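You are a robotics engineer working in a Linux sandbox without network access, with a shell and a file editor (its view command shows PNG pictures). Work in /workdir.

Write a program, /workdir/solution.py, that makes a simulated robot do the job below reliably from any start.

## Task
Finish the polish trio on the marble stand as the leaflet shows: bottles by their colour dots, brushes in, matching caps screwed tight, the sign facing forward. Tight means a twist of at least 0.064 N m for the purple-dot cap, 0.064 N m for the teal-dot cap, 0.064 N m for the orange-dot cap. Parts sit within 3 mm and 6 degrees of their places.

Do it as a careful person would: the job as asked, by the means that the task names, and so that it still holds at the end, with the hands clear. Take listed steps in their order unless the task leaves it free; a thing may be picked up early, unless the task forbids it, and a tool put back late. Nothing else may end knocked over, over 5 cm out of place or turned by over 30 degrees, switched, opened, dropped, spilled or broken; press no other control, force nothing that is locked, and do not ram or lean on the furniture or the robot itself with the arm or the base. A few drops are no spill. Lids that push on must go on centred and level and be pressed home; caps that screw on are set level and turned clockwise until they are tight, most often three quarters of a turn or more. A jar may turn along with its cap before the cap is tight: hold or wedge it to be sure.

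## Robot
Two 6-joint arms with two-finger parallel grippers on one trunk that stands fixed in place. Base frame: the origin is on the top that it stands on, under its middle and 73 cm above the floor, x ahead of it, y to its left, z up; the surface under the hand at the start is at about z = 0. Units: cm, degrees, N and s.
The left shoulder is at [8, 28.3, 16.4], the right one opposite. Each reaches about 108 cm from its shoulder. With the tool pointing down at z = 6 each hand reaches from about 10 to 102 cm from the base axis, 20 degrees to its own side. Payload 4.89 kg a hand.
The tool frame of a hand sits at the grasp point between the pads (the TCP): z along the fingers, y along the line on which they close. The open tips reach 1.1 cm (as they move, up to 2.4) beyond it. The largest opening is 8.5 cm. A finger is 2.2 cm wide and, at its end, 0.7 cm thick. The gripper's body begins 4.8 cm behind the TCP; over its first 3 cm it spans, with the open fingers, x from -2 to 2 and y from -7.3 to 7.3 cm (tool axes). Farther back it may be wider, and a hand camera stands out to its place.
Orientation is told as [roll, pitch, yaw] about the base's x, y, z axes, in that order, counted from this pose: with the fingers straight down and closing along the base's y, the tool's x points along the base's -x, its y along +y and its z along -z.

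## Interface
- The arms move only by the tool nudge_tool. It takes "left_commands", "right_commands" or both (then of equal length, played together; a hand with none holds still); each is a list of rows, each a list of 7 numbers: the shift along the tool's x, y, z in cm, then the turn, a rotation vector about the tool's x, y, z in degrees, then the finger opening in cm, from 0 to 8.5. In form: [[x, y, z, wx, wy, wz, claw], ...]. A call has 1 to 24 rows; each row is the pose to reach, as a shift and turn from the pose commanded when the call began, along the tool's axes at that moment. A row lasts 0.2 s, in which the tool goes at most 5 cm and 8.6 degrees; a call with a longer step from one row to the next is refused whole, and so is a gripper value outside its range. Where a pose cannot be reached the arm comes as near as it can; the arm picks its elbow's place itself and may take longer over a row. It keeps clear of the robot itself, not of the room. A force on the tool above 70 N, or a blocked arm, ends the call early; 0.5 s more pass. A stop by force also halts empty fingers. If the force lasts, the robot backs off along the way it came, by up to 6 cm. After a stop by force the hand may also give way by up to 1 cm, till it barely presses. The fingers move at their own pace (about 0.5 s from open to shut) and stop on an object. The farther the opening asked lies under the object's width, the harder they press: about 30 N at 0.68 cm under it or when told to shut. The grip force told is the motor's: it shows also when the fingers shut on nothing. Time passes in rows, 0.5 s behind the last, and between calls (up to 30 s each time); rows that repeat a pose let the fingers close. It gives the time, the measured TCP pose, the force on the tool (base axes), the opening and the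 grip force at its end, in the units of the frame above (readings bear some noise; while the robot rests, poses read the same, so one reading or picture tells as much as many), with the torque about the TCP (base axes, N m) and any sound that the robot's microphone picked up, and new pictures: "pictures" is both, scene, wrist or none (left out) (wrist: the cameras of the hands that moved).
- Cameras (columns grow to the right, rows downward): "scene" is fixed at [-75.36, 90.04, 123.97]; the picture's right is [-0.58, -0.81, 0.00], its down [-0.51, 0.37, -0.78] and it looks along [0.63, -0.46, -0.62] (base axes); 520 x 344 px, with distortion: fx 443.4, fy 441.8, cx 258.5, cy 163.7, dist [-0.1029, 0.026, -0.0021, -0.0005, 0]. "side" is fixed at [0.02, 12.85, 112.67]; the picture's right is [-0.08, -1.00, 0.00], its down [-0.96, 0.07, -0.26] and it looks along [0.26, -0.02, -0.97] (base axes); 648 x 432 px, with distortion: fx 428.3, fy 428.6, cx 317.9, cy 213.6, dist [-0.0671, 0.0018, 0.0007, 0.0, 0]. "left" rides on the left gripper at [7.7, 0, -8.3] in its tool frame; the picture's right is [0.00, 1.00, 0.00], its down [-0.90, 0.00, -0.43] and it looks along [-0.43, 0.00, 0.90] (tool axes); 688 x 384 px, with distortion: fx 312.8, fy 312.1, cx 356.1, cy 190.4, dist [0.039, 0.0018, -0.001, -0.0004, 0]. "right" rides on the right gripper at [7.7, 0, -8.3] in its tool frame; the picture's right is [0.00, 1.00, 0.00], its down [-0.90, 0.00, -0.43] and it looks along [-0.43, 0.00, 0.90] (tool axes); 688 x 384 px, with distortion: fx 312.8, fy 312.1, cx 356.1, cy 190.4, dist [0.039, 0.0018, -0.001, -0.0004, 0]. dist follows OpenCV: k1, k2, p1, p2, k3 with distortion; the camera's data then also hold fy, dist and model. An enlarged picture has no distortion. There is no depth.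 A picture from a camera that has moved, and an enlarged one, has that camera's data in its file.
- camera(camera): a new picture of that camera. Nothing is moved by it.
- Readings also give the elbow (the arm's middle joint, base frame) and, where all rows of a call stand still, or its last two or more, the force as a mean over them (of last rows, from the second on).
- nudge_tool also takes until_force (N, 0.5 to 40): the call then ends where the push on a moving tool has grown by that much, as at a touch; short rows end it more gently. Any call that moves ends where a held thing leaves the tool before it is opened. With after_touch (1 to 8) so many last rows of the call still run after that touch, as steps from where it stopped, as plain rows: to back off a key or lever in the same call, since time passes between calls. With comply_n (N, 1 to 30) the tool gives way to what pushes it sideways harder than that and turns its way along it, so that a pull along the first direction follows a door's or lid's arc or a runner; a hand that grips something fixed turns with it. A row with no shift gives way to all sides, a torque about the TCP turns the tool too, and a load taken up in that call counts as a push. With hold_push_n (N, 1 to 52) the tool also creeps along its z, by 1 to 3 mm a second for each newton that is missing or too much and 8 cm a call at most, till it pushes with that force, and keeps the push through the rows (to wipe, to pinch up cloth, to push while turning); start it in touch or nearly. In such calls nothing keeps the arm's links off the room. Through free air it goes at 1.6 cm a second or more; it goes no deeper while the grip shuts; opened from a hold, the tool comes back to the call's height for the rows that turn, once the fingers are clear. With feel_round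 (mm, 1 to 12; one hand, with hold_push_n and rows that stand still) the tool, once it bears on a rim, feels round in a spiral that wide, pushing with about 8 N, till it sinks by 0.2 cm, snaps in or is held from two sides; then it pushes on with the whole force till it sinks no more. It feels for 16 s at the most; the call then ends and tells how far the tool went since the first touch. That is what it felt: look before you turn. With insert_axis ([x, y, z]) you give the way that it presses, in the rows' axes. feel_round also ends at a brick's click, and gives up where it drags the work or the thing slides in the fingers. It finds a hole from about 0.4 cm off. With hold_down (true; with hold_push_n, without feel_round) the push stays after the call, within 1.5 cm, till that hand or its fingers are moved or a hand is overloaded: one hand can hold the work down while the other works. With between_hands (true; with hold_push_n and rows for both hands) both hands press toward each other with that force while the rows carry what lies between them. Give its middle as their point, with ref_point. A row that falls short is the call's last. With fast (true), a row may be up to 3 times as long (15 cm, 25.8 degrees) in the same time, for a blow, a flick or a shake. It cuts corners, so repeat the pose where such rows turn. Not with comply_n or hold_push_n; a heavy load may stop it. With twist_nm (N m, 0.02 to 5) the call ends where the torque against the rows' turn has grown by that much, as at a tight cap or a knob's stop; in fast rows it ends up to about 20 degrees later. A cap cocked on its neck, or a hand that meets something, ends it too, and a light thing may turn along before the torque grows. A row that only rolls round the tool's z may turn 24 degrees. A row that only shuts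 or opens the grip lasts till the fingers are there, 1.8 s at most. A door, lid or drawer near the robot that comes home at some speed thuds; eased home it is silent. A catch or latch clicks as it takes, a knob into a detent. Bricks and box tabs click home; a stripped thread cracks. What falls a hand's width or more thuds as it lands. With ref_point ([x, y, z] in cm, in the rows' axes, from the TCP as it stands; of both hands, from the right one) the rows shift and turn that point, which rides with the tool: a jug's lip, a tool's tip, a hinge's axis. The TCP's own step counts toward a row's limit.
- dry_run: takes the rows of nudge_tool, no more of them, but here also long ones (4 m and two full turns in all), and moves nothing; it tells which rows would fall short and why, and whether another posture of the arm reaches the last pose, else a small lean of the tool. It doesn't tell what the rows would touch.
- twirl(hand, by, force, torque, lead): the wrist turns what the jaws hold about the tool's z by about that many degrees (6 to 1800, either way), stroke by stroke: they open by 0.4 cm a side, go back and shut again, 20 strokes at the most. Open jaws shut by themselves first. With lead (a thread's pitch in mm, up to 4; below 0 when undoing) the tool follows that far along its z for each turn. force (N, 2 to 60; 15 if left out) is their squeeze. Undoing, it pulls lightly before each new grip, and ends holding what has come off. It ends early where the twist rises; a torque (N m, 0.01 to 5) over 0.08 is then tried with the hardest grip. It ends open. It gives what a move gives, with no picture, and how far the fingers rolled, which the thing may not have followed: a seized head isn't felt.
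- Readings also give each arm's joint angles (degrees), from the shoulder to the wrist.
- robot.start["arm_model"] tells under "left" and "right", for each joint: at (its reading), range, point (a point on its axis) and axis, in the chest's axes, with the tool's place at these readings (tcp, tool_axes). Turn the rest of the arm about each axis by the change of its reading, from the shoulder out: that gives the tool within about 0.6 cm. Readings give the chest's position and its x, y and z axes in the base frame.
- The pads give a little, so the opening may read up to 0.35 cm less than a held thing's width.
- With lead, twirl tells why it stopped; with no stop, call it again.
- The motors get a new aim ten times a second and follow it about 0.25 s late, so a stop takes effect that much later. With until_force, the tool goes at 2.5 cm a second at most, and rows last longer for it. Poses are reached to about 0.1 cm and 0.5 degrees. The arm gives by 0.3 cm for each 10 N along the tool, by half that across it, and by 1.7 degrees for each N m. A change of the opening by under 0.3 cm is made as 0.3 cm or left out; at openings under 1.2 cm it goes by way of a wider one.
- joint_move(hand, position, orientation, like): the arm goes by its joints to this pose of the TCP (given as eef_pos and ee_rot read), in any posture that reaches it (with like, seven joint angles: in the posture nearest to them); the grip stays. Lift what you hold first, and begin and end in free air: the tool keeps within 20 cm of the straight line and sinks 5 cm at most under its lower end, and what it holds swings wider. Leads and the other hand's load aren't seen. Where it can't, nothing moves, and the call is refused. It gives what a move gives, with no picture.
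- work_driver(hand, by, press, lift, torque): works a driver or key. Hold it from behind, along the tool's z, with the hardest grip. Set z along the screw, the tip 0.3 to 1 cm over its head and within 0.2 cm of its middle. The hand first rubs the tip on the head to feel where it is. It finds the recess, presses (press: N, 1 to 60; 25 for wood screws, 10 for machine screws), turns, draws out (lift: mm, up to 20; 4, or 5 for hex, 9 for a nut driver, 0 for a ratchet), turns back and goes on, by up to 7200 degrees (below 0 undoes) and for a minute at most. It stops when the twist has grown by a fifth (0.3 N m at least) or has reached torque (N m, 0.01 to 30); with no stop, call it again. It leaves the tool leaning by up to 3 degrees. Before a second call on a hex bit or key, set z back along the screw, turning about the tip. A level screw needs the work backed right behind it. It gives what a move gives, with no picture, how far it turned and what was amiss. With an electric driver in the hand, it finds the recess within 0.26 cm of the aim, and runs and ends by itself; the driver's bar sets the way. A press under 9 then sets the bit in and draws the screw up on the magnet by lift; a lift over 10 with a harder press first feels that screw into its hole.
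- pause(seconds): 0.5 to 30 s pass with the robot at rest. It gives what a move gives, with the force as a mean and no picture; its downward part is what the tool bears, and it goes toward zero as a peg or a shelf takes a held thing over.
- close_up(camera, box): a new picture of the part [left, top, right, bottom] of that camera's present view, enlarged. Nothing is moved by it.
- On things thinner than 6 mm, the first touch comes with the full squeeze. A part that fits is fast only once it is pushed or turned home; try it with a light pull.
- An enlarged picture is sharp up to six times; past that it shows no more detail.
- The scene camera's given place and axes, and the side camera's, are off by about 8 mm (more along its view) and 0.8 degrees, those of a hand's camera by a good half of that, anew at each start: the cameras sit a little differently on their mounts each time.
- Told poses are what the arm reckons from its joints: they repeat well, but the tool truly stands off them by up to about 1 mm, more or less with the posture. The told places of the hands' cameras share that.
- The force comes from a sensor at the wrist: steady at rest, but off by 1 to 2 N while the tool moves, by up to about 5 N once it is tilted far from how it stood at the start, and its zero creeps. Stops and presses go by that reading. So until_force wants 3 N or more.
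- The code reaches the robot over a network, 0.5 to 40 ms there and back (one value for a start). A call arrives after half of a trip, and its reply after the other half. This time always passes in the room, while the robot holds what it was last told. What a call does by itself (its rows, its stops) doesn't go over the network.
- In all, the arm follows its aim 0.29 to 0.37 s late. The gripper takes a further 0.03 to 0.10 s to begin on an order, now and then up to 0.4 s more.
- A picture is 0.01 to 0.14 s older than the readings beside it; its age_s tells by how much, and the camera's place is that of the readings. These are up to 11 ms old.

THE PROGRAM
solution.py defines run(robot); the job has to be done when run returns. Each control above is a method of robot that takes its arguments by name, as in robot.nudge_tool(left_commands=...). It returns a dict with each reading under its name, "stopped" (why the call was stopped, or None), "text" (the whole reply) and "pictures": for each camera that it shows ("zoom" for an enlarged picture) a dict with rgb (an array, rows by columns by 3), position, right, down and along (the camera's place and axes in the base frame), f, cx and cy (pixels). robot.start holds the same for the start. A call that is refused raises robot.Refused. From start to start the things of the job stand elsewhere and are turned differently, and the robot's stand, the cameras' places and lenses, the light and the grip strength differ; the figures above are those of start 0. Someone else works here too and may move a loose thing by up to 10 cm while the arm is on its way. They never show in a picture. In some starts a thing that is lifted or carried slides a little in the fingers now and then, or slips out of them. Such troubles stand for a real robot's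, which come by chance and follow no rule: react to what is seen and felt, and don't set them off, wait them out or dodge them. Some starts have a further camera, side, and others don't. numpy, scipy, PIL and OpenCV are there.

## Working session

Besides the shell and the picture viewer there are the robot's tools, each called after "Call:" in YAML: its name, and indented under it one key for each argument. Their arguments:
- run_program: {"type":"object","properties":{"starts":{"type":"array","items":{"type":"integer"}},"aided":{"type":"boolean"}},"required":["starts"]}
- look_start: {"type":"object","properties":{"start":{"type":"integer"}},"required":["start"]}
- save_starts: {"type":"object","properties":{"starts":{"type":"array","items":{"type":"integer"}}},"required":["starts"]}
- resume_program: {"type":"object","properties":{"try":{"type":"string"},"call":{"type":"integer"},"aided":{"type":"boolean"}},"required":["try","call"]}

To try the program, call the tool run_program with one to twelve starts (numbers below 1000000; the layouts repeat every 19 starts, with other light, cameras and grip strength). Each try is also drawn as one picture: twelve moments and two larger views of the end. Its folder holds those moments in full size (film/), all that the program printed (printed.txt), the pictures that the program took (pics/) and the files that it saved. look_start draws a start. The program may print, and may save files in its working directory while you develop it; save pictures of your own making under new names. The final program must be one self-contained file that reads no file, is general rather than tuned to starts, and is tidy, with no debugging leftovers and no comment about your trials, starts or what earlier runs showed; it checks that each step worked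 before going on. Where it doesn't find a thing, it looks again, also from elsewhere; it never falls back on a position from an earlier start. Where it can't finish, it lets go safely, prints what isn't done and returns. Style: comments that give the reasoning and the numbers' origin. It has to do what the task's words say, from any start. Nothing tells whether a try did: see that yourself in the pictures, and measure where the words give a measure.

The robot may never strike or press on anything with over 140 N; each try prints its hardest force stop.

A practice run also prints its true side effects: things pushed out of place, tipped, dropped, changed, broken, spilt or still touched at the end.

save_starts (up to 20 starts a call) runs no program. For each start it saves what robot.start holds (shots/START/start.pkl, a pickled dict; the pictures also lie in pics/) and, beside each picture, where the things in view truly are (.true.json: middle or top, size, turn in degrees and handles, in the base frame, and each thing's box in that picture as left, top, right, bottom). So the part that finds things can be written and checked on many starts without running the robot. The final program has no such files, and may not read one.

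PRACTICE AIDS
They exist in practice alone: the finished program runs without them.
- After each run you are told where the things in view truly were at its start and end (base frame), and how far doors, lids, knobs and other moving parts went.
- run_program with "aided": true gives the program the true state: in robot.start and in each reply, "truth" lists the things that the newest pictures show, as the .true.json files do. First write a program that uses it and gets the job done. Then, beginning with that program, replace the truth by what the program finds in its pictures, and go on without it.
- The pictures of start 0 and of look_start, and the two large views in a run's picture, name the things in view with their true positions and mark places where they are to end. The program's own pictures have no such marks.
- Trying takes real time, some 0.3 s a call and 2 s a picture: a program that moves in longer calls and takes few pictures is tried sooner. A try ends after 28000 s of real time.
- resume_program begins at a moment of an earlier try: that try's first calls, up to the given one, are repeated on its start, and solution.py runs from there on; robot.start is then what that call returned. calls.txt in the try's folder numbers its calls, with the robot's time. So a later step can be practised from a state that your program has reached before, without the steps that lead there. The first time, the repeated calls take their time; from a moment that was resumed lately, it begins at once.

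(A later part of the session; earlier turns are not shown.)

```bash
cd /workdir; sed -n 1,520p solution.py
```

```text
"""Finishes the polish trio in the leaflet's order: bottles, brushes, caps, then the sign.

The hands' cameras survey the table and are calibrated on the stand's three dots. Each part is
measured from close by, moved with a grasp that is free both where it is and where it goes, and
measured again. A part that lies is first stood up on a free place. What is left to do always
follows from what was last seen, so a part that has been moved, has slipped or did not go in is
looked for and taken again. One arm works while the other is parked.

Units are cm, degrees and N, and places are in the base frame unless a comment says otherwise.
"""
import copy
import itertools
from collections import namedtuple
from functools import partial

import cv2
import numpy as np
from scipy import ndimage
from scipy.optimize import least_squares
from scipy.spatial.transform import Rotation

# ---------------------------------------------------------------------------------------------
# The things of the job, measured in the robot's pictures (cm). A part's frame has its origin in
# the middle of its underside and z up its axis. The stand's frame lies on the table under its
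# middle, x toward its back.
# ---------------------------------------------------------------------------------------------
COLOURS = ("purple", "teal", "orange")
STAND_HALF = np.array([4.4, 9.5, 1.4])  # boxes are given by their half sizes
DOT_X, DOT_PITCH, DOT_RADIUS = -3.58, 5.6, 0.55  # one dot in front of each pocket
POCKET_X, SLOT_X, FLOOR_Z = -1.0, 2.9, 1.4  # the pockets and the slot are equally deep
# The brush rack and the sign's holder each stand across one end (+x) of a wooden board.
BOARD_HALF = np.array([10.0, 7.5, 0.3])
RACK_X, RACK_HALF, RACK_PITCH, RACK_BRUSH_Z = 5.0, np.array([1.6, 6.8, 2.9]), 4.2, 1.4
HOLDER_X, HOLDER_HALF = 7.0, np.array([1.6, 6.9, 1.3])


# ---------------------------------------------------------------------------------------------
# Geometry. A pose is a 4 x 4 matrix; stacks of poses are handled at once.
# ---------------------------------------------------------------------------------------------
X, Y, Z = np.eye(3)
TOOL_DOWN = np.diag([-1.0, 1.0, -1.0])  # the tool's axes at roll = pitch = yaw = 0


def unit(v):
    return v / np.linalg.norm(v, axis=-1, keepdims=True)


def turn(axis, degrees):
    return Rotation.from_rotvec(np.multiply.outer(np.radians(degrees), axis)).as_matrix()


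def pose(place=(0, 0, 0), axes=np.eye(3)):
    place, axes = np.asarray(place, float), np.asarray(axes, float)
    out = np.zeros(np.broadcast_shapes(place.shape[:-1], axes.shape[:-2]) + (4, 4))
    out[..., :3, :3], out[..., :3, 3], out[..., 3, 3] = axes, place, 1
    return out


def shifted(at, by):
    """The pose moved by a vector of the base frame."""
    return pose(at[..., :3, 3] + by, at[..., :3, :3])


def backed(tool, cm):
    """The tool's pose drawn back along its fingers."""
    return tool @ pose(np.multiply.outer(cm, -Z))


def placed(at, points):
    """Points given in the frame of a pose, in the frame that the pose is given in."""
    return points @ np.swapaxes(at[..., :3, :3], -1, -2) + at[..., None, :3, 3]


def gap(a, b):
    """Distance (cm) and angle (degrees) between two poses."""
    cosine = (np.sum(a[..., :3, :3] * b[..., :3, :3], axis=(-1, -2)) - 1) / 2
    return (np.linalg.norm(a[..., :3, 3] - b[..., :3, 3], axis=-1),
            np.degrees(np.arccos(np.clip(cosine, -1, 1))))


def between(a, b, shares):
    """Poses on the straight way from a to b."""
    swing = Rotation.from_matrix(a[:3, :3].T @ b[:3, :3]).as_rotvec()
    return pose(a[:3, 3] + np.outer(shares, b[:3, 3] - a[:3, 3]),
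                a[:3, :3] @ Rotation.from_rotvec(np.outer(shares, swing)).as_matrix())


def heading(v):
    return np.degrees(np.arctan2(v[..., 1], v[..., 0]))


def tilt(at):
    """Degrees between the pose's z axis and straight up."""
    return np.degrees(np.arccos(np.clip(at[..., 2, 2], -1, 1)))


def lean(tool):
    """Degrees between the fingers and straight down."""
    return 180 - tilt(tool)


def grid(xs, ys, zs):
    return np.stack(np.meshgrid(xs, ys, zs, indexing="ij"), -1).reshape(-1, 3).astype(float)


def balls(centres, radius):
    """Rows of x, y, z, radius: the form in which the robot and its load meet obstacles."""
    centres = np.asarray(centres, float)
    return np.concatenate([centres, np.full(centres.shape[:-1] + (1,), radius)], -1)


def rod(a, b, radius, count):
    return balls(np.linspace(a, b, count, axis=-2), radius)


def corners(at, half, radius=0.0):
    return balls(placed(at, grid(*[[-1, 1]] * 3) * half), radius)


def box_distance(points, at, half):
    """From points to a box, given by the pose of its middle and its half sizes; < 0 inside."""
    over = np.abs((points - at[:3, 3]) @ at[:3, :3]) - half
    outside = np.linalg.norm(np.maximum(over, 0), axis=-1)
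    return np.where(outside > 0, outside, over.max(-1))


def box_blocks(eye, points, at, half):
    """Whether a box is in the way from the eye to the points."""
    origin, rays = (eye - at[:3, 3]) @ at[:3, :3], (points - eye) @ at[:3, :3] + 1e-9
    near, far = (-half - origin) / rays, (half - origin) / rays
    enter, leave = np.minimum(near, far).max(-1), np.maximum(near, far).min(-1)
    return np.maximum(enter, 0) < np.minimum(leave, 1)


def ball_gap(a, b):
    """The least gap between two sets of balls."""
    ca, cb = a[..., :3], b[..., :3]
    squares = ((ca ** 2).sum(-1)[..., None] + (cb ** 2).sum(-1)[..., None, :]
               - 2 * ca @ np.swapaxes(cb, -1, -2))
    return (np.sqrt(np.maximum(squares, 0)) - a[..., 3:] - b[..., None, :, 3]).min((-1, -2))


# ---------------------------------------------------------------------------------------------
# The arms: kinematics and bulk. Lengths and ranges follow from robot.start["arm_model"].
# ---------------------------------------------------------------------------------------------
SIDE = {"left": 1, "right": -1}
OTHER = {"left": "right", "right": "left"}
UPPER_ARM, FOREARM, WRIST_LINK, TOOL_LENGTH, WRIST_INSET = 42.5, 39.2, 10.0, 24.2, 13.4
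# The joint ranges less a few degrees, and short of the stretched elbow and the straight wrist,
# where a small move of the tool would need a large one of the joints.
JOINT_LOW = np.array([-160, -90, 15, -60, 18, -171])
JOINT_HIGH = np.array([160, 105, 160, 267, 162, 171])
# The idle arm stands tall, its shoulder turned back, so the other one reaches all of the table.
PARK_JOINTS = np.array([45.0, 0, 42, 87, 135, 45])
OPEN = 8.5
CAMERA_PLACE, CAMERA_SLANT = np.array([7.7, 0, -8.3]), 25.5  # in the tool's frame, as told


def arm_root(hand):
    return np.array([6.0, 42.0 * SIDE[hand], 16.4])


def pan_axes(hand, pan):
    """Level unit vectors: along the arm, and across it toward the robot's middle."""
    out = np.concatenate([np.cos(pan), -SIDE[hand] * np.sin(pan), 0 * pan], -1)
    return out, -SIDE[hand] * np.cross(Z, out)


def forward(hand, joints):
    """For rows of joint angles: tool poses, and balls round the upper and the lower links."""
    pan, lift, bend, pitch, swing, roll = np.radians(np.atleast_2d(joints)).T[..., None]
    out, inward = pan_axes(hand, pan)
    root = arm_root(hand) + 0 * out
    elbow = root + 0.7 * inward + UPPER_ARM * (np.sin(lift) * out + np.cos(lift) * Z)
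    wrist = elbow + FOREARM * (np.sin(lift + bend) * out + np.cos(lift + bend) * Z)
    corner = wrist + (WRIST_INSET - 0.7) * inward
    link = np.cos(lift + bend - pitch) * out - np.sin(lift + bend - pitch) * Z
    tool_z = np.cos(swing) * inward + SIDE[hand] * np.sin(swing) * np.cross(link, inward)
    tool_x = SIDE[hand] * np.sin(roll) * np.cross(tool_z, link) - np.cos(roll) * link
    knuckle = corner + WRIST_LINK * link
    tool = pose(knuckle + TOOL_LENGTH * tool_z,
                np.stack([tool_x, np.cross(tool_z, tool_x), tool_z], -1))
    upper = np.concatenate([  # radii of the housings and tubes as the cameras show them
        rod(root - 16 * Z, root - 16 * Z, 7.4, 1), rod(root - 10 * Z, root + 2 * Z, 6.2, 4),
        rod(root + 4 * inward, root + 15.8 * inward, 6.2, 4),
        rod(root + 13.8 * inward, elbow + 13.1 * inward, 5.0, 11)], 1)
    lower = np.concatenate([  # the large ball takes in the rim of the elbow's outer cover
        rod(elbow + 14 * inward, elbow + 7 * inward, 5.8, 2), rod(elbow, elbow, 8.0, 1),
        rod(elbow, wrist, 4.0, 10), rod(wrist - 2 * inward, corner, 4.2, 4),
        rod(corner, corner + 11 * link, 4.2, 4),
        rod(knuckle - 2 * tool_z, knuckle + 9 * tool_z, 4.2, 4)], 1)
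    return tool, upper, lower


def inverse(hand, tools):
    """Joint angles for tool poses in the start's posture (elbow up); NaN where out of range."""
    tools = np.reshape(tools, (-1, 4, 4))
    tool_x, tool_z = tools[:, :3, 0], tools[:, :3, 2]
    knuckle = tools[:, :3, 3] - TOOL_LENGTH * tool_z - arm_root(hand)
    with np.errstate(invalid="ignore", divide="ignore"):
        pan = (-SIDE[hand] * np.arctan2(knuckle[:, 1], knuckle[:, 0])
               - np.arcsin(WRIST_INSET / np.maximum(np.hypot(*knuckle[:, :2].T), 1e-6)))
        out, inward = pan_axes(hand, pan[:, None])
        swing = np.arccos(np.sum(tool_z * inward, 1))
        slope = np.arctan2(-np.sum(tool_z * out, 1), -tool_z[:, 2])
        link = np.cos(slope)[:, None] * out - np.sin(slope)[:, None] * Z
        wrist = knuckle - WRIST_LINK * link
        reach, rise = np.sum(wrist * out, 1), wrist[:, 2]
        bend = np.arccos((reach ** 2 + rise ** 2 - UPPER_ARM ** 2 - FOREARM ** 2)
                         / (2 * UPPER_ARM * FOREARM))
        lift = np.arctan2(reach, rise) - np.arctan2(FOREARM * np.sin(bend),
                                                    UPPER_ARM + FOREARM * np.cos(bend))
        roll = np.arctan2(SIDE[hand] * np.sum(tool_x * np.cross(tool_z, link), 1),
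                          -np.sum(tool_x * link, 1))
        joints = np.degrees(np.stack([pan, lift, bend, lift + bend - slope, swing, roll], 1))
        # The knuckle has to stay 8 cm ahead of the pan axis, or the pan joint whips round.
        good = (((joints > JOINT_LOW) & (joints < JOINT_HIGH)).all(1)
                & (np.sum(knuckle * out, 1) > 8))
    joints[~good] = np.nan
    return joints


def tip_reach(opening):
    """How far the finger tips lie beyond the TCP. They swing on links of 5.75 cm, which gives the
    told 1.1 cm when open and 2.4 cm when shut."""
    return np.sqrt(5.75 ** 2 - (opening / 2 - 0.57) ** 2) - 3.3


def finger_bulk(opening):
    """Balls round each finger in the tool's frame; the pads' edges are exact points."""
    half, tip = opening / 2, tip_reach(opening)
    knee = np.array([0, 5.0 + 0.2 * opening, -7.6 - 0.2 * (opening - 3)])
    finger = np.concatenate([
        balls(grid(np.linspace(-1.1, 1.1, 5), [half, half + 0.75], [tip]), 0),
        balls(grid([-1.1, 1.1], [half, half + 0.75], tip - np.arange(0.6, 3.8, 0.6)), 0),
        balls(grid([-0.75, 0, 0.75], [half + 1.4], tip - np.arange(0.6, 3.8, 1.0)), 0),
        balls(grid([-1, 0, 1], [half + 1.0], [tip - 4.5]), 0.9),
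        balls(grid([-0.4, 0.4], [half + 2.4], [tip - 5.1]), 0.9),
        rod([0, half + 2.4, tip - 5.1], knee + [0, 0.4, 0], 1.2, 4)[1:]])
    return finger, finger * [1, -1, 1, 1]


def hand_bulk(opening):
    """Balls round the gripper in the tool's frame, from its told sizes and from pictures."""
    return np.concatenate([
        *finger_bulk(opening),
        balls(grid([0], [-2.2, 0, 2.2], [-7.0]), 2.4),  # palm
        rod([0, 0, -11.0], [0, 0, -13.5], 4.3, 2),  # body
        balls(grid([-4.3], [0], [-9.9, -11.6]), 2.3),  # the box on its back
        balls([[8.5, 0, -10.6]], 2.8), balls([[5.5, 0, -12.2]], 1.3)])  # camera and strut


# ---------------------------------------------------------------------------------------------
# The room. The robot keeps clear of itself only, so every move is checked against this model.
# ---------------------------------------------------------------------------------------------
# The mast of the robot's head, measured in pictures: foot, leaning pole and head, and a bracket.
MAST = np.concatenate([rod([0, 0, 1], [0, 0, 4], 5.0, 2), rod([0, 0, 9], [-13, 0, 76], 2.4, 24),
                       balls([[-12, 0, 86]], 12)])
MAST_BRACKET = (pose([-2.4, 0, 9.1]), np.array([9.8, 2.8, 1.7]))
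ARM_FEET = balls([[*arm_root(hand)[:2], z] for hand in SIDE for z in (0, 4)], 7.4)
FEET = np.concatenate([MAST[:1], ARM_FEET])
LINK_MARGIN = 1.2  # the links are modelled less exactly than the fingers
# The robot halts short of its own body: by dry_run, at gaps of 1 to 3.4 cm between these balls.
SELF_MARGIN, SURE_SELF_MARGIN = 1.3, 3.4
CELL = 0.25  # the maps of the table: cell size, first cell, and cell centres
MAP_CORNER = np.array([-6.0, -56.0])
MAP = grid(np.arange(-6, 54, CELL), np.arange(-56, 56, CELL), [0]).reshape(240, 448, 3)
NO_CLUTTER = np.full(MAP.shape[:2], 99.0)
CLUTTER_HEIGHT = 2.3  # the tallest loose things of the other job near the parts


def map_value(layer, points):
    cells = np.moveaxis((points[..., :2] - MAP_CORNER) / CELL, -1, 0)
    return ndimage.map_coordinates(layer, cells, order=1, mode="nearest")


class Room:
    """Named boxes (pose of the middle, half sizes), the table, and low clutter on it."""

    def __init__(self):
        self.boxes = {"bracket": MAST_BRACKET,
                      # Until the table has been seen, all that may stand on it is one block, and
                      # the leaflets and the wall are taken to be as near as they can be.
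                      "unseen": (pose([54, 0, 0]), np.array([30, 150, 14])),
                      "leaflets": (pose([75, 0, 0]), np.array([25, 150, 27])),
                      "wall": (pose([0, -73, 0]), np.array([150, 20, 150]))}
        self.clutter = NO_CLUTTER  # a map of the level distance to the nearest clutter

    def put_stand(self, stand):
        self.boxes["stand"] = (stand @ pose(Z * STAND_HALF[2]), STAND_HALF)

    def furnish(self, stand):
        """The stand and the workplace round it, as pictures show it: the leaflets' feet are 13 cm
        or more behind its middle and they lean back by 30 degrees; the window sill is 38 cm
        behind it and the wall 60 cm to its right."""
        x, y = stand[:2, 3]
        slope = pose([x + 13, 0, 0], turn(Y, 30))
        self.put_stand(stand)
        self.boxes.update(
            leaflets=(slope @ pose([15, 0, 16]), np.array([15, 150, 16])),
            window=(pose([x + 58, 0, 0]), np.array([20, 150, 150])),
            wall=(pose([0, y - 80, 0]), np.array([150, 20, 150])))

    def near(self, point, reach, skip=()):
        return [box for name, box in self.boxes.items()
                if name not in skip and box_distance(point, *box) < reach]

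    def distance(self, points, skip=(), table=True):
        """From points to the nearest thing; past 8 cm it may be told too large."""
        level, above = map_value(self.clutter, points), points[..., 2] - CLUTTER_HEIGHT
        least = np.where(level > 0, np.hypot(level, np.maximum(above, 0)), above)
        if table:
            least = np.minimum(least, points[..., 2])
        low, high = points.reshape(-1, 3).min(0), points.reshape(-1, 3).max(0)
        for box in self.near((low + high) / 2, np.linalg.norm(high - low) / 2 + 8, skip):
            least = np.minimum(least, box_distance(points, *box))
        return least

    def space(self, points, skip):
        """From points to the nearest thing that stands on the table, the robot's feet too."""
        return np.minimum(self.distance(points, skip, table=False),
                          ball_gap(balls(points[..., None, :], 0), FEET))

    def support(self, point):
        """The height of what a small thing at this place stands on."""
        return max([0] + [at[2, 3] + half[2] for name, (at, half) in self.boxes.items()
                          if name in ("rack board", "sign board", "stand")
                          and box_distance(np.r_[point[:2], at[2, 3]], at, half) < 0])

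    def ball_gap(self, bulk, skip=(), table=True):
        return (self.distance(bulk[..., :3], skip, table) - bulk[..., 3]).min(-1)


def carried(tools, bulk):
    """Balls of the tool's frame in the base frame, for each tool pose."""
    centres = placed(tools, bulk[:, :3])
    return np.concatenate([centres, np.broadcast_to(bulk[:, 3:], centres[..., :1].shape)], -1)


def arm_bulk(hand, joints, opening):
    tool, upper, lower = forward(hand, joints)
    return np.concatenate([upper, lower, carried(tool, hand_bulk(opening))], 1)[0]


# ---------------------------------------------------------------------------------------------
# Moving.
# ---------------------------------------------------------------------------------------------
class Setback(Exception):
    """A step did not work out. The caller looks again and tries anew."""


class Lost(Setback):
    """Something is not where it was believed to be, so the whole table has to be seen again."""


ROW_CM, ROW_DEGREES, MAX_ROWS = 4.2, 7.6, 24  # a little under the limits of nudge_tool
TRAVEL_MARGIN = 1.5  # cm: the arm follows late, and so cuts the corners of its way
LOOSE_HEIGHT = 5.9  # of a bottle on a board; someone may have put one anywhere, so travel above it
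EMPTY = np.zeros((0, 4))


class Rig:
    """The two arms. One works while the other is parked."""

    def __init__(self, robot, room):
        self.robot, self.room, self.state = robot, room, robot.start
        self.asked = {hand: OPEN for hand in SIDE}  # the finger openings last asked for
        self.load = {hand: EMPTY for hand in SIDE}  # balls round what is held
        self.active = None
        self.random = np.random.default_rng(0)

    def call(self, control, **arguments):
        try:
            return getattr(self.robot, control)(**arguments)
        except self.robot.Refused as refusal:
            raise Setback(f"{control} was refused: {refusal}") from refusal

    def act(self, control, **arguments):
        """Calls a control that moves the robot. Returns why it stopped early, or None."""
        self.state = self.call(control, **arguments)
        return self.state["stopped"]

    def tool(self, hand):
        axes = Rotation.from_euler("xyz", self.state[hand + "_ee_rot"], degrees=True).as_matrix()
        return pose(self.state[hand + "_eef_pos"], axes @ TOOL_DOWN)

    def joints(self, hand):
        return np.delete(self.state[hand + "_joint angles"], 2)  # the third is a dummy

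    def width(self, hand):
        return self.state[hand + "_width"]

    def gaps(self, hand, joints, opening, load=EMPTY, skip=(), other=None):
        """For rows of joint angles, the gaps (cm) to the room and to the robot's own body; -9 for
        rows out of reach. The other arm counts as parked unless its joints are given."""
        joints = np.atleast_2d(joints)
        to_room, to_self = np.full((2, len(joints)), -9.0)
        idle = arm_bulk(OTHER[hand], PARK_JOINTS if other is None else other, OPEN)
        body = np.concatenate([idle[idle[:, 3] > 1], MAST, ARM_FEET])
        bulk = np.concatenate([hand_bulk(opening), load])
        reachable = np.flatnonzero(np.isfinite(joints[:, 0]))
        for first in range(0, len(reachable), 200):  # in batches, to spare memory
            rows = reachable[first:first + 200]
            tool, upper, lower = forward(hand, joints[rows])
            gripper = carried(tool, bulk)
            links = np.concatenate([upper[:, 8:], lower], 1)  # all but the foot and shoulder
            to_room[rows] = np.minimum(self.room.ball_gap(gripper, skip),
                                       self.room.ball_gap(links, skip) - LINK_MARGIN)
            to_self[rows] = np.min([ball_gap(np.concatenate([gripper, links], 1), body),
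                                    ball_gap(np.concatenate([gripper, lower[:, 11:]], 1), upper),
                                    ball_gap(gripper, lower[:, :15])], 0)
        return to_room, to_self

    def clearance(self, *arguments, **options):
        """The room that is left (cm), for the arguments of gaps."""
        to_room, to_self = self.gaps(*arguments, **options)
        return np.minimum(to_room, to_self - SELF_MARGIN)

    def play(self, hand, poses, **guards):
        """Runs the tool through the poses. Returns why it stopped early, or None."""
        for first in range(0, len(poses), MAX_ROWS):
            steps = np.linalg.inv(self.tool(hand)) @ poses[first:first + MAX_ROWS]
            turns = Rotation.from_matrix(steps[:, :3, :3]).as_rotvec(degrees=True)
            rows = np.c_[steps[:, :3, 3], turns, np.full(len(steps), self.asked[hand])]
            if self.act("nudge_tool", **{hand + "_commands": rows.tolist()}, **guards):
                return self.state["stopped"]
        return None

    def line(self, hand, goal, step=2.0, **guards):
        """Straight to the goal, in rows of at most step cm."""
        start = self.tool(hand)
        cm, degrees = gap(start, goal)
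        count = int(max(cm / step, degrees / ROW_DEGREES)) + 1
        return self.play(hand, between(start, goal, np.arange(1, count + 1) / count), **guards)

    def settle(self, hand, goal, cm=0.04, degrees=0.25):
        """Takes out the servo's rest error: rows count from the commanded pose, so a row made
        from the measured one adds just what is missing."""
        for _ in range(3):
            off, turned = gap(self.tool(hand), goal)
            if off < cm and turned < degrees:
                return
            self.line(hand, goal)
        if gap(self.tool(hand), goal)[0] > 0.25:  # poses are reached to about 0.1 cm
            raise Setback("the arm fell short")

    def fingers(self, hand, opening):
        self.asked[hand] = float(np.clip(opening, 0, OPEN))
        self.play(hand, np.stack([self.tool(hand)] * 2))

    def route(self, hand, start, goal, opening, load, skip=(), other=None):
        """Joint angles along a free way from start to goal, or None. Where the straight way in
        joint space is barred, random detours grow from both ends till two of them meet."""
        bulk = np.concatenate([hand_bulk(opening), load])

        def room_along(way):
            lowest = (carried(forward(hand, way)[0], bulk) @ [0, 0, 1, -1]).min(1)
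            return np.minimum(self.clearance(hand, way, opening, load, skip, other),
                              lowest - LOOSE_HEIGHT)

        ends = list(zip(room_along([start, goal]), forward(hand, [start, goal])[0]))

        def leg(a, b):
            way = np.linspace(a, b, int(np.abs(b - a).max() / 1.5) + 2)
            tools = forward(hand, way)[0]
            # The margin grows from what the ends allow, by 2 mm for each cm away from them.
            needed = np.minimum(TRAVEL_MARGIN, np.min(
                [room - 0.15 + 0.2 * gap(tools, tool)[0] for room, tool in ends], 0))
            inner = np.abs(way - start).max(1) > 8  # the arm may begin outside its usual range
            free = (np.isfinite(inverse(hand, tools[inner])).all()
                    and all((room_along(way[::n]) > needed[::n]).all() for n in (6, 1)))
            return way if free else None

        trees = [start[None]], [goal[None]]
        for attempt in range(500):
            mine, theirs = trees[attempt % 2], trees[1 - attempt % 2]
            if attempt:
                stem = mine[self.random.integers(len(mine))]
                stop = self.detour(hand, stem[-1], theirs[0][0])
                twig = leg(stem[-1], stop) if np.isfinite(stop).all() else None
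                if twig is None:
                    continue
                mine.append(np.vstack([stem, twig]))
            nearest = min(theirs, key=lambda way: np.abs(way[-1] - mine[-1][-1]).max())
            link = leg(mine[-1][-1], nearest[-1])
            if link is not None:
                return np.vstack([mine[-1], link, nearest[::-1]])[::-1 if attempt % 2 else 1]
        return None

    def detour(self, hand, start, goal):
        """Joint angles part of the way to the goal and from there up, back along the fingers and
        aside. The tool keeps its slope, so that a bottle stays upright."""
        share, up, back, aside = self.random.uniform(size=4) ** [2, 1, 2, 2]
        tool = backed(forward(hand, start + 0.6 * share * (goal - start))[0][0], 10 * back)
        swerve = aside * self.random.normal(size=4)
        return inverse(hand, pose(tool[:3, 3] + 12 * up * Z + 8 * swerve[:3],
                                  turn(Z, 25 * swerve[3]) @ tool[:3, :3]))[0]

    def travel(self, hand, goal):
        """Through free air to a tool pose."""
        self.take_turn(hand)
        joints = inverse(hand, goal)[0]
        if not np.isfinite(joints).all():
            raise Setback("out of reach")
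        way = self.route(hand, self.joints(hand), joints, self.width(hand), self.load[hand],
                         other=self.joints(OTHER[hand]))
        if way is None:
            raise Setback("no free way")
        tools = forward(hand, way)[0]
        cm, degrees = gap(tools[:-1], tools[1:])
        # Rows are counted along the way, and the first and last are short, to start softly.
        spent = np.r_[0, np.cumsum(np.maximum(cm / ROW_CM, degrees / ROW_DEGREES) + 1e-9)]
        count = int(spent[-1]) + 1
        marks = spent[-1] * np.r_[0.3, np.arange(1, count), count - 0.3, count] / count
        rows = np.stack([np.interp(marks, spent, column) for column in way.T], 1)
        stopped = self.play(hand, forward(hand, rows)[0])
        if stopped or gap(self.tool(hand), goal)[0] > 1.0:
            raise Setback(f"the arm did not arrive: {stopped}")

    def take_turn(self, hand):
```

```bash
cd /workdir; sed -n 520,1000p solution.py
```

```text
    def take_turn(self, hand):
        if self.active != hand:
            self.park()
            self.active = hand

    def park(self):
        if self.active:
            self.travel(self.active, forward(self.active, PARK_JOINTS)[0][0])
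            self.active = None

    def rise(self):
        """The hands may start close to the leaflets: first straight up past their top edges."""
        for hand in SIDE:
            tool = self.tool(hand)
            self.line(hand, shifted(tool, Z * max(0, 36 - tool[2, 3])), ROW_CM)
        for hand in SIDE:
            self.active = hand
            self.park()


# ---------------------------------------------------------------------------------------------
# Pictures. Only the hands' cameras are used: they come close and can be calibrated on the spot.
# ---------------------------------------------------------------------------------------------
def ramp(value, low, high):
    return np.clip((value - low) / (high - low), 0, 1).astype(np.float32)


class Eye:
    """What is learnt about a hand's camera: how it sits on its mount, and its colour cast."""

    def __init__(self):
        self.error = pose()
        self.white = np.ones(3)

    def balance(self, views):
        """Most of what a wide view shows is the grey table."""
        rgb = np.concatenate([view.rgb[::4, ::4].reshape(-1, 3) for view in views]).astype(float)
        rgb = rgb[(rgb.min(1) > 70) & (rgb.max(1) < 235)]
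        self.white = np.median(rgb / rgb.mean(1, keepdims=True), 0)


class View:
    """A picture without distortion, its camera, and the layers that are made from it."""

    def __init__(self, picture, eye):
        self.eye, self.rgb, self.layers = eye, picture["rgb"], {}
        self.told = pose(picture["position"],
                         np.stack([picture[axis] for axis in ("right", "down", "along")], 1))
        self.focal = np.array([picture["f"], picture.get("fy", picture["f"])])
        self.centre = np.array([picture["cx"], picture["cy"]])
        self.open = np.zeros(self.rgb.shape[:2], np.uint8)  # 1 where nothing known is in the way
        self.open[4:-4, 4:-4] = 1
        self.boxes = []  # known things that may hide some of what the picture was taken for
        if "dist" in picture:
            lens = np.vstack([np.c_[np.diag(self.focal), self.centre], Z])
            self.rgb, self.open = (cv2.undistort(image, lens, np.asarray(picture["dist"], float))
                                   for image in (self.rgb, self.open))

    @property
    def camera(self):
        return self.told @ self.eye.error

    def local(self, points):
        camera = self.camera
        return (points - camera[:3, 3]) @ camera[:3, :3]

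    def project(self, points):
        local = self.local(points)
        return self.centre + self.focal * local[..., :2] / np.maximum(local[..., 2:], 0.5)

    def on_level(self, pixels, z):
        """Where the rays through the pixels meet the height z."""
        camera = self.camera
        rays = np.c_[(pixels - self.centre) / self.focal, np.ones(len(pixels))] @ camera[:3, :3].T
        return camera[:3, 3] + rays * (z - camera[2, 3]) / rays[:, 2:]

    def cover(self, mask, bulk):
        """Clears the mask where the convex hull of some balls shows."""
        depth = self.local(bulk[:, :3])[:, 2]
        ahead = depth > bulk[:, 3] + 0.5
        if ahead.any():
            rim = turn(Z, np.arange(0, 360, 30))[:, :, 0] @ self.camera[:3, :3].T
            points = (bulk[ahead, None, :3] + 1.1 * bulk[ahead, None, 3:] * rim).reshape(-1, 3)
            hull = cv2.convexHull(self.project(points).round().astype(np.int32))
            cv2.fillConvexPoly(mask, hull, 0)

    def cover_robot(self, tool, opening, links):
        """The robot's black fingers and feet must not pass for caps."""
        for finger in finger_bulk(opening):
            self.cover(self.open, carried(tool, finger + [0, 0, 0, 0.15]))
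        for ball in np.concatenate([links, MAST]):
            self.cover(self.open, ball[None])
        self.cover(self.open, corners(*MAST_BRACKET))

    def layer(self, name):
        """How much each pixel looks like a kind of surface: 0 or less is not at all, 1 fully."""
        if name not in self.layers:
            rgb = cv2.GaussianBlur((self.rgb / self.eye.white).astype(np.float32), (0, 0), 0.7)
            red, green, blue = np.moveaxis(rgb / (rgb.sum(2, keepdims=True) + 25), 2, 0)
            # Brightness counts against the picture's lighter parts, as the exposure is automatic.
            light = np.log((rgb.max(2) + 4) / np.percentile(rgb[::4, ::4].max(2), 80))
            # A paint's share of red, green or blue leads by about 0.25; wood lies between grey
            # and orange.
            layer = {
                "purple": lambda: 4 * np.minimum(blue - green, 3 * (red - green)),
                "teal": lambda: 5 * (np.minimum(green, blue) - red),
                "orange": lambda: 5 * np.minimum(red - 1.75 * green + 0.75 * blue, red - blue),
                "wood": lambda: 25 * np.min([green - blue, 2 * (red - green),
                                             0.1 + 2 * green - red - blue], 0) - 0.75,
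                "gaudy": lambda: 12 * np.ptp([red, green, blue], axis=0) - 1,
                "dark": lambda: -light / 2 - 0.25,
                "light": lambda: light / 2 + 1,
                "any": lambda: np.log(rgb + 10),
            }[name]()
            self.layers[name] = (np.minimum(layer, 1) if name in COLOURS else layer).astype("f4")
        return self.layers[name]

    @staticmethod
    def sample(layer, pixels):
        rows = np.atleast_2d(pixels[..., 0]).shape
        values = cv2.remap(layer.astype("f4", copy=False), pixels.reshape(rows + (2,)).astype("f4"),
                           None, cv2.INTER_LINEAR)
        return values.reshape(pixels.shape[:-1] + layer.shape[2:])


def vote(views, name, points, masks=None):
    """A layer's mean at some points, over the views that have them in sight. Only where a thing
    really is do all the views agree. One view alone counts for less."""
    total = count = 0
    for view, mask in zip(views, masks or [view.open for view in views]):
        pixels = view.project(points)
        seen = view.sample(mask, pixels)
        total = total + seen * ramp(view.sample(view.layer(name), pixels), 0.1, 1)
        count = count + seen
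    return total / np.maximum(count, 1.5)


# ---------------------------------------------------------------------------------------------
# The stand. Its three dots give its pose, and they are the target that calibrates the cameras.
# ---------------------------------------------------------------------------------------------
DOTS = np.array([[DOT_X, y, 2 * STAND_HALF[2]] for y in (-DOT_PITCH, 0, DOT_PITCH)])


def spots(view, colour):
    """Pixels of the middles of all round blobs of a dot's size."""
    layer = view.layer(colour) * view.open
    # Cutting at half of the nearby peak finds the true rim of pale and strong dots alike.
    peak = cv2.dilate(layer, np.ones((int(view.focal[0] / 50) * 2 + 1,) * 2, np.uint8))
    labels = ndimage.label((layer > peak / 2) & (peak > 0.2))[0]
    found = []
    for label, box in enumerate(ndimage.find_objects(labels), 1):
        rows, columns = np.nonzero(ndimage.binary_fill_holes(labels[box] == label))
        pixels = np.c_[columns + box[1].start, rows + box[0].start]
        if len(pixels) > 12:
            # An even disc's points scatter by half its radius in every direction.
            scatter = np.cov(view.on_level(pixels, DOTS[0, 2])[:, :2].T)
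            radii = 2 * np.sqrt(np.abs(np.linalg.eigvalsh(scatter))) / DOT_RADIUS
            if 0.65 < radii[0] and radii[1] < min(1.35, 1.25 * radii[0]):
                found.append(pixels.mean(0))
    return found


def stand_under(places):
    """The stand's pose for the places of its dots, from the robot's right to its left."""
    return pose(places.mean(0), turn(Z, heading(places[2] - places[0]) - 90)) @ pose(-DOTS[1])


def find_dots(view):
    """Three dots in a row, from the robot's right to its left: colours, pixels, the stand's
    pose. None if the view does not show them. The leaflet's drawn dots have another pitch."""
    best, least = None, 0.8  # a camera 2 cm off along its view scales the row by a tenth
    for pixels in itertools.product(*[spots(view, colour) for colour in COLOURS]):
        places = view.on_level(np.array(pixels), DOTS[0, 2])
        order = np.argsort(places[:, 1])
        stand = stand_under(places[order])
        misfit = np.abs(placed(stand, DOTS) - places[order]).max()
        if misfit < least:
            best, least = ([COLOURS[i] for i in order], np.array(pixels)[order], stand), misfit
    return best


def calibrate(eye, sightings):
    """Fits the camera's seat on its mount and the stand's pose to (view, dot pixels) pairs from
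    several sides. Returns the stand's pose and the largest misfit in cm."""
    def stand_at(values):
        return pose(values[6:9], turn(Z, values[9]))

    def misfits(values):
        eye.error = pose(values[:3], Rotation.from_rotvec(values[3:6], degrees=True).as_matrix())
        dots = placed(stand_at(values), DOTS)
        return np.concatenate([(view.project(dots) - pixels) * view.local(dots)[:, 2:] / view.focal
                               for view, pixels in sightings]).ravel()

    # Weak priors: the mount is off by about 0.5 cm and 0.5 degrees, the table is at z = 0, and
    # a dot is measured to 0.02 cm.
    weights = 0.02 / np.array([0.7] * 6 + [np.inf, np.inf, 0.1, np.inf])
    view, pixels = sightings[0]
    guess = np.r_[np.zeros(6), view.on_level(pixels, DOTS[0, 2])[1] - DOTS[1], 0]
    values = least_squares(lambda v: np.r_[misfits(v), weights * v], guess,
                           loss="soft_l1", f_scale=0.04).x
    return stand_at(values), np.abs(misfits(values)).max()


# ---------------------------------------------------------------------------------------------
# The table as a whole, from wide views: the boards, and likely places of the parts.
# ---------------------------------------------------------------------------------------------
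def find_boards(views):
    """Poses of the two wooden boards: rectangles of wood with no wood round them."""
    wood = vote(views, "wood", MAP + Z * 2 * BOARD_HALF[2])
    offsets = grid(*[np.arange(-56, 57) * CELL] * 2, [0]).reshape(113, 113, 3)
    yaws, scores = np.arange(-90, 90, 1.5), []
    for yaw in yaws:
        beyond = (np.abs(offsets @ turn(Z, yaw)) - BOARD_HALF)[..., :2].max(-1)
        inside = ramp(-beyond, -CELL / 2, CELL / 2)
        border = ramp(-beyond, -1 - CELL / 2, -1 + CELL / 2) - inside
        scores.append(cv2.filter2D(wood, -1, inside / inside.sum() - border / border.sum(),
                                   borderType=cv2.BORDER_CONSTANT))
    best, which = np.max(scores, 0), np.argmax(scores, 0)
    boards = []
    for _ in range(2):
        cell = np.unravel_index(best.argmax(), best.shape)
        if best[cell] > 0.55:  # a bare board would score 1
            boards.append(pose(MAP[cell], turn(Z, yaws[which[cell]])))
            best[np.linalg.norm(MAP - MAP[cell], axis=-1) < 2 * BOARD_HALF[1] - 1] = 0
    return boards


def rack_evidence(views, board):
    """Three white plugs with wood between them, at the end of the board that x points to."""
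    row = grid([RACK_X], np.arange(-2, 3) * RACK_PITCH / 2, [6.7])
    shifts = grid(*[np.arange(-0.6, 0.7, 0.2)] * 2, [0])
    wood = vote(views, "wood", placed(board, row + shifts[:, None]))
    return (wood[:, 1::2].mean(1) - wood[:, ::2].mean(1)).max()


def sign_evidence(views, sign):
    """The dark print, in the views that look at the front of a sign with this pose."""
    front = [view for view in views if (view.camera[:3, 3] - sign[:3, 3]) @ sign[:3, 0] < -5]
    face = placed(sign, grid([0], np.arange(-5, 6), np.arange(3, 11.5)))
    return np.mean(vote(front, "dark", face))


def brush_homes(rack):
    return list(rack @ pose(grid([RACK_X], np.arange(-1, 2) * RACK_PITCH, [RACK_BRUSH_Z])))


def sign_homes(holder):
    return list(holder @ pose([HOLDER_X, 0, 2 * BOARD_HALF[2]], turn(Z, [0, 180])))


def blobs(views, layer, z, blur):
    """A map of how much spots of about that size (cm) stand out in a layer at the height z."""
    votes = vote(views, layer, MAP + z * Z)
    return (ndimage.gaussian_filter(votes, blur / CELL)
            - ndimage.gaussian_filter(votes, 3.5 * blur / CELL))


def clues(views, kind, colour):
    """Maps of the evidence for a loose part, each with the pose that the part would have about
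    a cell. It may lie or stand on the table, a board or the stand."""
    def standing(middle):
        return pose(Z * (middle - kind.half[2]))

    if kind is BOTTLE:  # the polish, at the heights that its middle may have
        for z in (1.5, 2.4, 3.2, 4.2):
            yield blobs(views, colour, z, 0.7), standing(z)
    if kind is CAP:  # the black body, or the dot on top of one that stands
        for z in (1.0, 1.6, 3.8):
            yield blobs(views, "dark", z, 0.55), standing(z)
        for dot, z in itertools.product(COLOURS, (3.7, 4.3)):
            yield blobs(views, dot, z, 0.25), standing(z - 1.8)


def likely_poses(views, kind, colour, stand):
    """Rough poses that a loose part may have: clear ones first, and of those the ones near the
    stand, as the other job's coloured things lie further off."""
    best, poses = np.zeros(MAP.shape[:2]), pose(MAP)
    for evidence, at in clues(views, kind, colour):
        better = evidence > best
        best[better], poses[better] = evidence[better], shifted(at, MAP[better])
    peaks = (best == ndimage.maximum_filter(best, int(3.5 / CELL))) & (best > 0.15)
    far = np.linalg.norm(MAP[peaks] - stand[:3, 3], axis=1)
    return poses[peaks][np.argsort(far / 200 - np.minimum(best[peaks], 0.5))]


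# ---------------------------------------------------------------------------------------------
# Exact poses. A part is a few convex pieces; its pose is moved till their outlines lie on the
# edges in all of its pictures.
# ---------------------------------------------------------------------------------------------
# A piece: its corner points, the layer in which it stands out, and, for a flat one, the way it
# faces.
Piece = namedtuple("Piece", "points layer facing", defaults=[None])
ANY_MOTION = np.eye(6)  # columns: shifts along and turns about the base's axes
LEVEL_MOTION = ANY_MOTION[:, [0, 1, 2, 5]]


def rings(*sections):
    """Points round (height, half width, squareness) sections; a squareness of 2 is a circle."""
    ways = turn(Z, np.arange(0, 360, 9))[:, :, 0]
    return np.concatenate([half * ways / np.linalg.norm(ways, power, axis=1)[:, None] + z * Z
                           for z, half, power in sections])


def outline(view, at, piece, spacing):
    """Points along a piece's outline: in the base frame, as pixels, and outward pixel steps that
    are 1 cm long at the part."""
    points = placed(at, piece.points)
    sight = unit(view.camera[:3, 3] - points[0])
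    if piece.facing is not None and sight @ at[:3, :3] @ piece.facing < 0.25:
        return None
    pixels = view.project(points)
    loop = cv2.convexHull(pixels.astype(np.float32), returnPoints=False)[:, 0]
    loop = np.r_[loop, loop[0]]
    sides = np.diff(pixels[loop], axis=0)
    scale = view.focal[0] / max(view.local(points.mean(0))[2], 3)
    way = np.r_[0, np.cumsum(np.linalg.norm(sides, axis=1))] / scale
    marks = np.arange(way[-1] / 100, way[-1], spacing)
    on = np.stack([np.interp(marks, way, column) for column in points[loop].T], 1)
    outward = unit(sides[np.searchsorted(way, marks) - 1]) @ [[0, -scale], [scale, 0]]
    pixels = view.project(on)
    seen = view.sample(view.open, pixels) > 0.99
    for box, half in view.boxes:  # a little smaller than they are, as the part may touch them
        seen &= ~box_blocks(view.camera[:3, 3], on, box, half - 0.1)
    return (on[seen], pixels[seen], outward[seen]) if seen.any() else None


def steps(view, piece, pixels, outward, reach, count):
    """How much the layer falls across the outline, at count places from -reach to reach cm."""
    width = 4  # samples on either side of a place
    offsets = (np.arange(count + 2 * width - 1) - (count + 2 * width - 2) / 2) * 2 * reach / count
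    profile = view.sample(view.layer(piece.layer),
                          pixels[:, None] + offsets[:, None] * outward[:, None])
    means = np.lib.stride_tricks.sliding_window_view(profile, width, axis=1).mean(-1)
    fall = means[:, :-width] - means[:, width:]
    return np.linalg.norm(fall, axis=2) if piece.layer == "any" else fall  # glass: any change


def refine(views, pieces, at, reaches, motions=ANY_MOTION):
    """One round for each reach (cm): finds the edge near every outline point, and moves the pose
    onto those edges by robust least squares."""
    count = 21
    places = np.arange(count) - count // 2
    for reach in reaches:
        pivot = placed(at, pieces[0].points).mean(0)
        rows, misses, weights = [np.zeros((0, 6))], [[]], [[]]
        for view, piece in itertools.product(views, pieces):
            found = outline(view, at, piece, max(0.15, reach / 2))
            if found:
                points, pixels, outward = found
                fall = np.maximum(steps(view, piece, pixels, outward, reach, count), 0)
                favour = (fall * np.exp(-(places / count * 2) ** 2)) ** 3 + 1e-12
                favour *= np.abs(places - places[favour.argmax(1), None]) < 4
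                misses.append(favour @ places / favour.sum(1) * 2 * reach / count)
                weights.append(np.minimum(fall.max(1), 0.5))
                normal = unit(outward)
                normal = np.c_[normal, -np.sum(normal * (pixels - view.centre) / view.focal, 1)]
                normal = normal @ view.camera[:3, :3].T
                rows.append(np.c_[normal, np.cross(points - pivot, normal)])
        rows, misses, weights = np.vstack(rows) @ motions, np.hstack(misses), np.hstack(weights)
        move = np.zeros(motions.shape[1])
        for scale in reach * np.array([1, 0.5, 0.25, 0.25]):
            weighted = rows.T * weights / (1 + ((misses - rows @ move) / scale) ** 2) ** 2
            move = np.linalg.solve(weighted @ rows + 0.05 * np.eye(len(move)), weighted @ misses)
        move = motions @ move
        swing = Rotation.from_rotvec(move[3:]).as_matrix()
        at = pose(pivot + move[:3] + swing @ (at[:3, 3] - pivot), swing @ at[:3, :3])
    return at


def match(views, pieces, at, slack=0.1):
    """The share of the outlines that lies within slack (cm) of an edge."""
    shares = [[]]
    for view, piece in itertools.product(views, pieces):
        found = outline(view, at, piece, 0.15)
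        if found:
            fall = steps(view, piece, *found[1:], slack, 7)
            shares.append(ramp(fall.max(1), 0.03, 0.2))
    shares = np.hstack(shares)
    return shares.sum() / max(len(shares), 20)


# The reaches of the rounds, from the error of a wide view down to two pixels of a close one.
COARSE, FINE = (1.0, 0.8, 0.6, 0.5, 0.4), (0.4, 0.3, 0.25, 0.2, 0.15, 0.15)


def best_fit(views, pieces, guesses, motions=ANY_MOTION):
    """Refines all guesses roughly, and the best of them and the first guess itself finely. Glare
    can pull a rough fit over, so each guess is also tried with its tilt kept."""
    rough = [refine(views, pieces[:1], at, COARSE, kept)
             for at in guesses for kept in (motions, LEVEL_MOTION)]
    rough.sort(key=lambda at: -match(views, pieces, at, 0.15))
    return max((refine(views, pieces, at, FINE, motions) for at in [guesses[0], *rough[:6]]),
               key=lambda at: match(views, pieces, at))


# ---------------------------------------------------------------------------------------------
# The parts: how they look, how they can be held, and where they belong.
# ---------------------------------------------------------------------------------------------
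# A way to hold a part: the tool's possible axes in the part's frame, points that stand for the
# surface which the pads should cover, and the width between the pads.
Grip = namedtuple("Grip", "axes contact width")
# A sort of part: how many there are; its box, its pieces (the layer None is the part's own colour)
# and its grips; the step in degrees after which it looks the same; its place in the stand's frame,
# for the middle pocket; how deep it goes in there, and how much of it the fingers have to leave
# bare for that; how far the hand may lean meanwhile; and the least match of its outline, which
# lies between that of a real one and that of any look-alike.
Kind = namedtuple("Kind", "name count half pieces grips step seat entry bare seat_lean least_match")
ROUND, LEANS = 15, np.arange(-120, 121, 7.5)  # the degrees in which grasps are sampled


def across(step, leans=LEANS, first=0):
    """Tool axes that close across a part's axis, from above or leaning."""
    azimuths = turn(Z, np.arange(first, 360, step))
    return (azimuths[:, None] @ turn(Y, leans) @ TOOL_DOWN).reshape(-1, 3, 3)


# The leaflet asks for no side of a bottle to face forward, so any quarter turn will do.
BOTTLE = Kind(
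    "bottle", 3, np.array([1.45, 1.45, 2.65]),
    [Piece(rings((0.78, 0.85, 5.7), (1.6, 1.03, 5.7), (2.4, 1.15, 5.7), (3.52, 1.2, 4.1),
                 (3.8, 1.12, 3.9), (4.1, 0.45, 2)), None),  # the polish
     Piece(rings((0.08, 1.46, 8), (3.75, 1.42, 10), (4.1, 1.37, 5), (4.2, 0.65, 2)), "any"),
     Piece(rings((4.21, 0.39, 2)), "dark", Z)],  # the hole under the neck
    [Grip(across(90), grid(*[np.linspace(-1.1, 1.1, 6)] * 2, np.linspace(0.3, 3.9, 13)), 2.9)],
    90, np.array([POCKET_X, 0, FLOOR_Z]), 1.4, 1.4, 31, 0.68)
BRUSH = Kind(
    "brush", 3, np.array([0.5, 0.5, 2.94]),
    [Piece(rings((4.35, 0.5, 2), (5.88, 0.44, 2)), "any"),  # the plug
     Piece(rings((5.88, 0.42, 2)), "light", Z),
     Piece(rings((0, 0.15, 2), (0.4, 0.22, 2), (1.3, 0.15, 2)), "dark")],  # the bristles
    [Grip(across(ROUND), np.linspace(4.7 * Z, 5.85 * Z, 12), 0.88)],
    ROUND, np.array([POCKET_X, 0, 2.4]), 4.3, 4.3, 61, 0.5)
# A cap is only put on from straight above, as it is screwed down in the same grip. One that lies
# against a wall can be taken by its ends.
CAP = Kind(
    "cap", 3, np.array([0.98, 0.98, 1.83]),
    [Piece(rings((0, 0.92, 2), (3.6, 0.94, 2), (3.66, 0.86, 2)), "dark"),
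     Piece(rings((3.66, 0.83, 2)), "light", Z),  # the white ring round the dot
     Piece(rings((0.03, 0.62, 2)), "dark", -Z)],  # the bore
    [Grip(across(ROUND), np.linspace(0.2 * Z, 3.5 * Z, 23), 1.96),
     Grip(np.concatenate([turn(Z, np.arange(0, 360, ROUND)) @ turn(X, side) @ TOOL_DOWN
                          for side in (-90, 90)]), rings((1.83, 0.78, 2)), 3.66)],
    ROUND, np.array([POCKET_X, 0, 6.0]), 2.3, 0.8, 1, 0.62)
CAP_TIGHT_Z = 5.7  # of its rim, after one and a half turns of 2 mm
SIGN = Kind(
    "sign", 1, np.array([0.15, 5.5, 5.75]),
    [Piece(grid([-0.15], [-5.45, 5.45], [0, 11.45]), "dark", -X),  # the print
     Piece(grid([-0.15, 0.15], [-5.5, 5.5], [11.47]), "light", Z)],  # the white top edge
    [Grip(across(180, [0], 90), grid([0], np.linspace(-0.9, 0.9, 7), np.linspace(8.7, 11.3, 14)),
          0.3)],
    360, np.array([SLOT_X, 0, FLOOR_Z]), 1.4, 1.4, 1, 0.5)
LOAD_SLACK = 1.2  # cm of room round a carried part on top of the margin, as it may slide


class Part:
    """A part as it was last seen. A cap's colour is None until its dot has been seen."""

    def __init__(self, kind, colour, at):
        self.kind, self.colour, self.at = kind, colour, at
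        self.hand = None  # the hand whose camera measured the pose
        self.tight = self.squared = False  # of a cap, and of its bottle since it was capped
        self.failures = []  # the hand and the tool's pose of each grasp that led to a setback

    def __str__(self):
        return f"{self.colour} {self.kind.name}" if self.colour else self.kind.name

    @property
    def pieces(self):
        return [piece._replace(layer=piece.layer or self.colour) for piece in self.kind.pieces]

    @property
    def box(self):
        return self.at @ pose(Z * self.kind.half[2]), self.kind.half

    @property
    def middle(self):
        return self.box[0][:3, 3]

    @property
    def slotted(self):
        """Whether it stands in a hole or on a bottle, rather than loose on the table or a board."""
```

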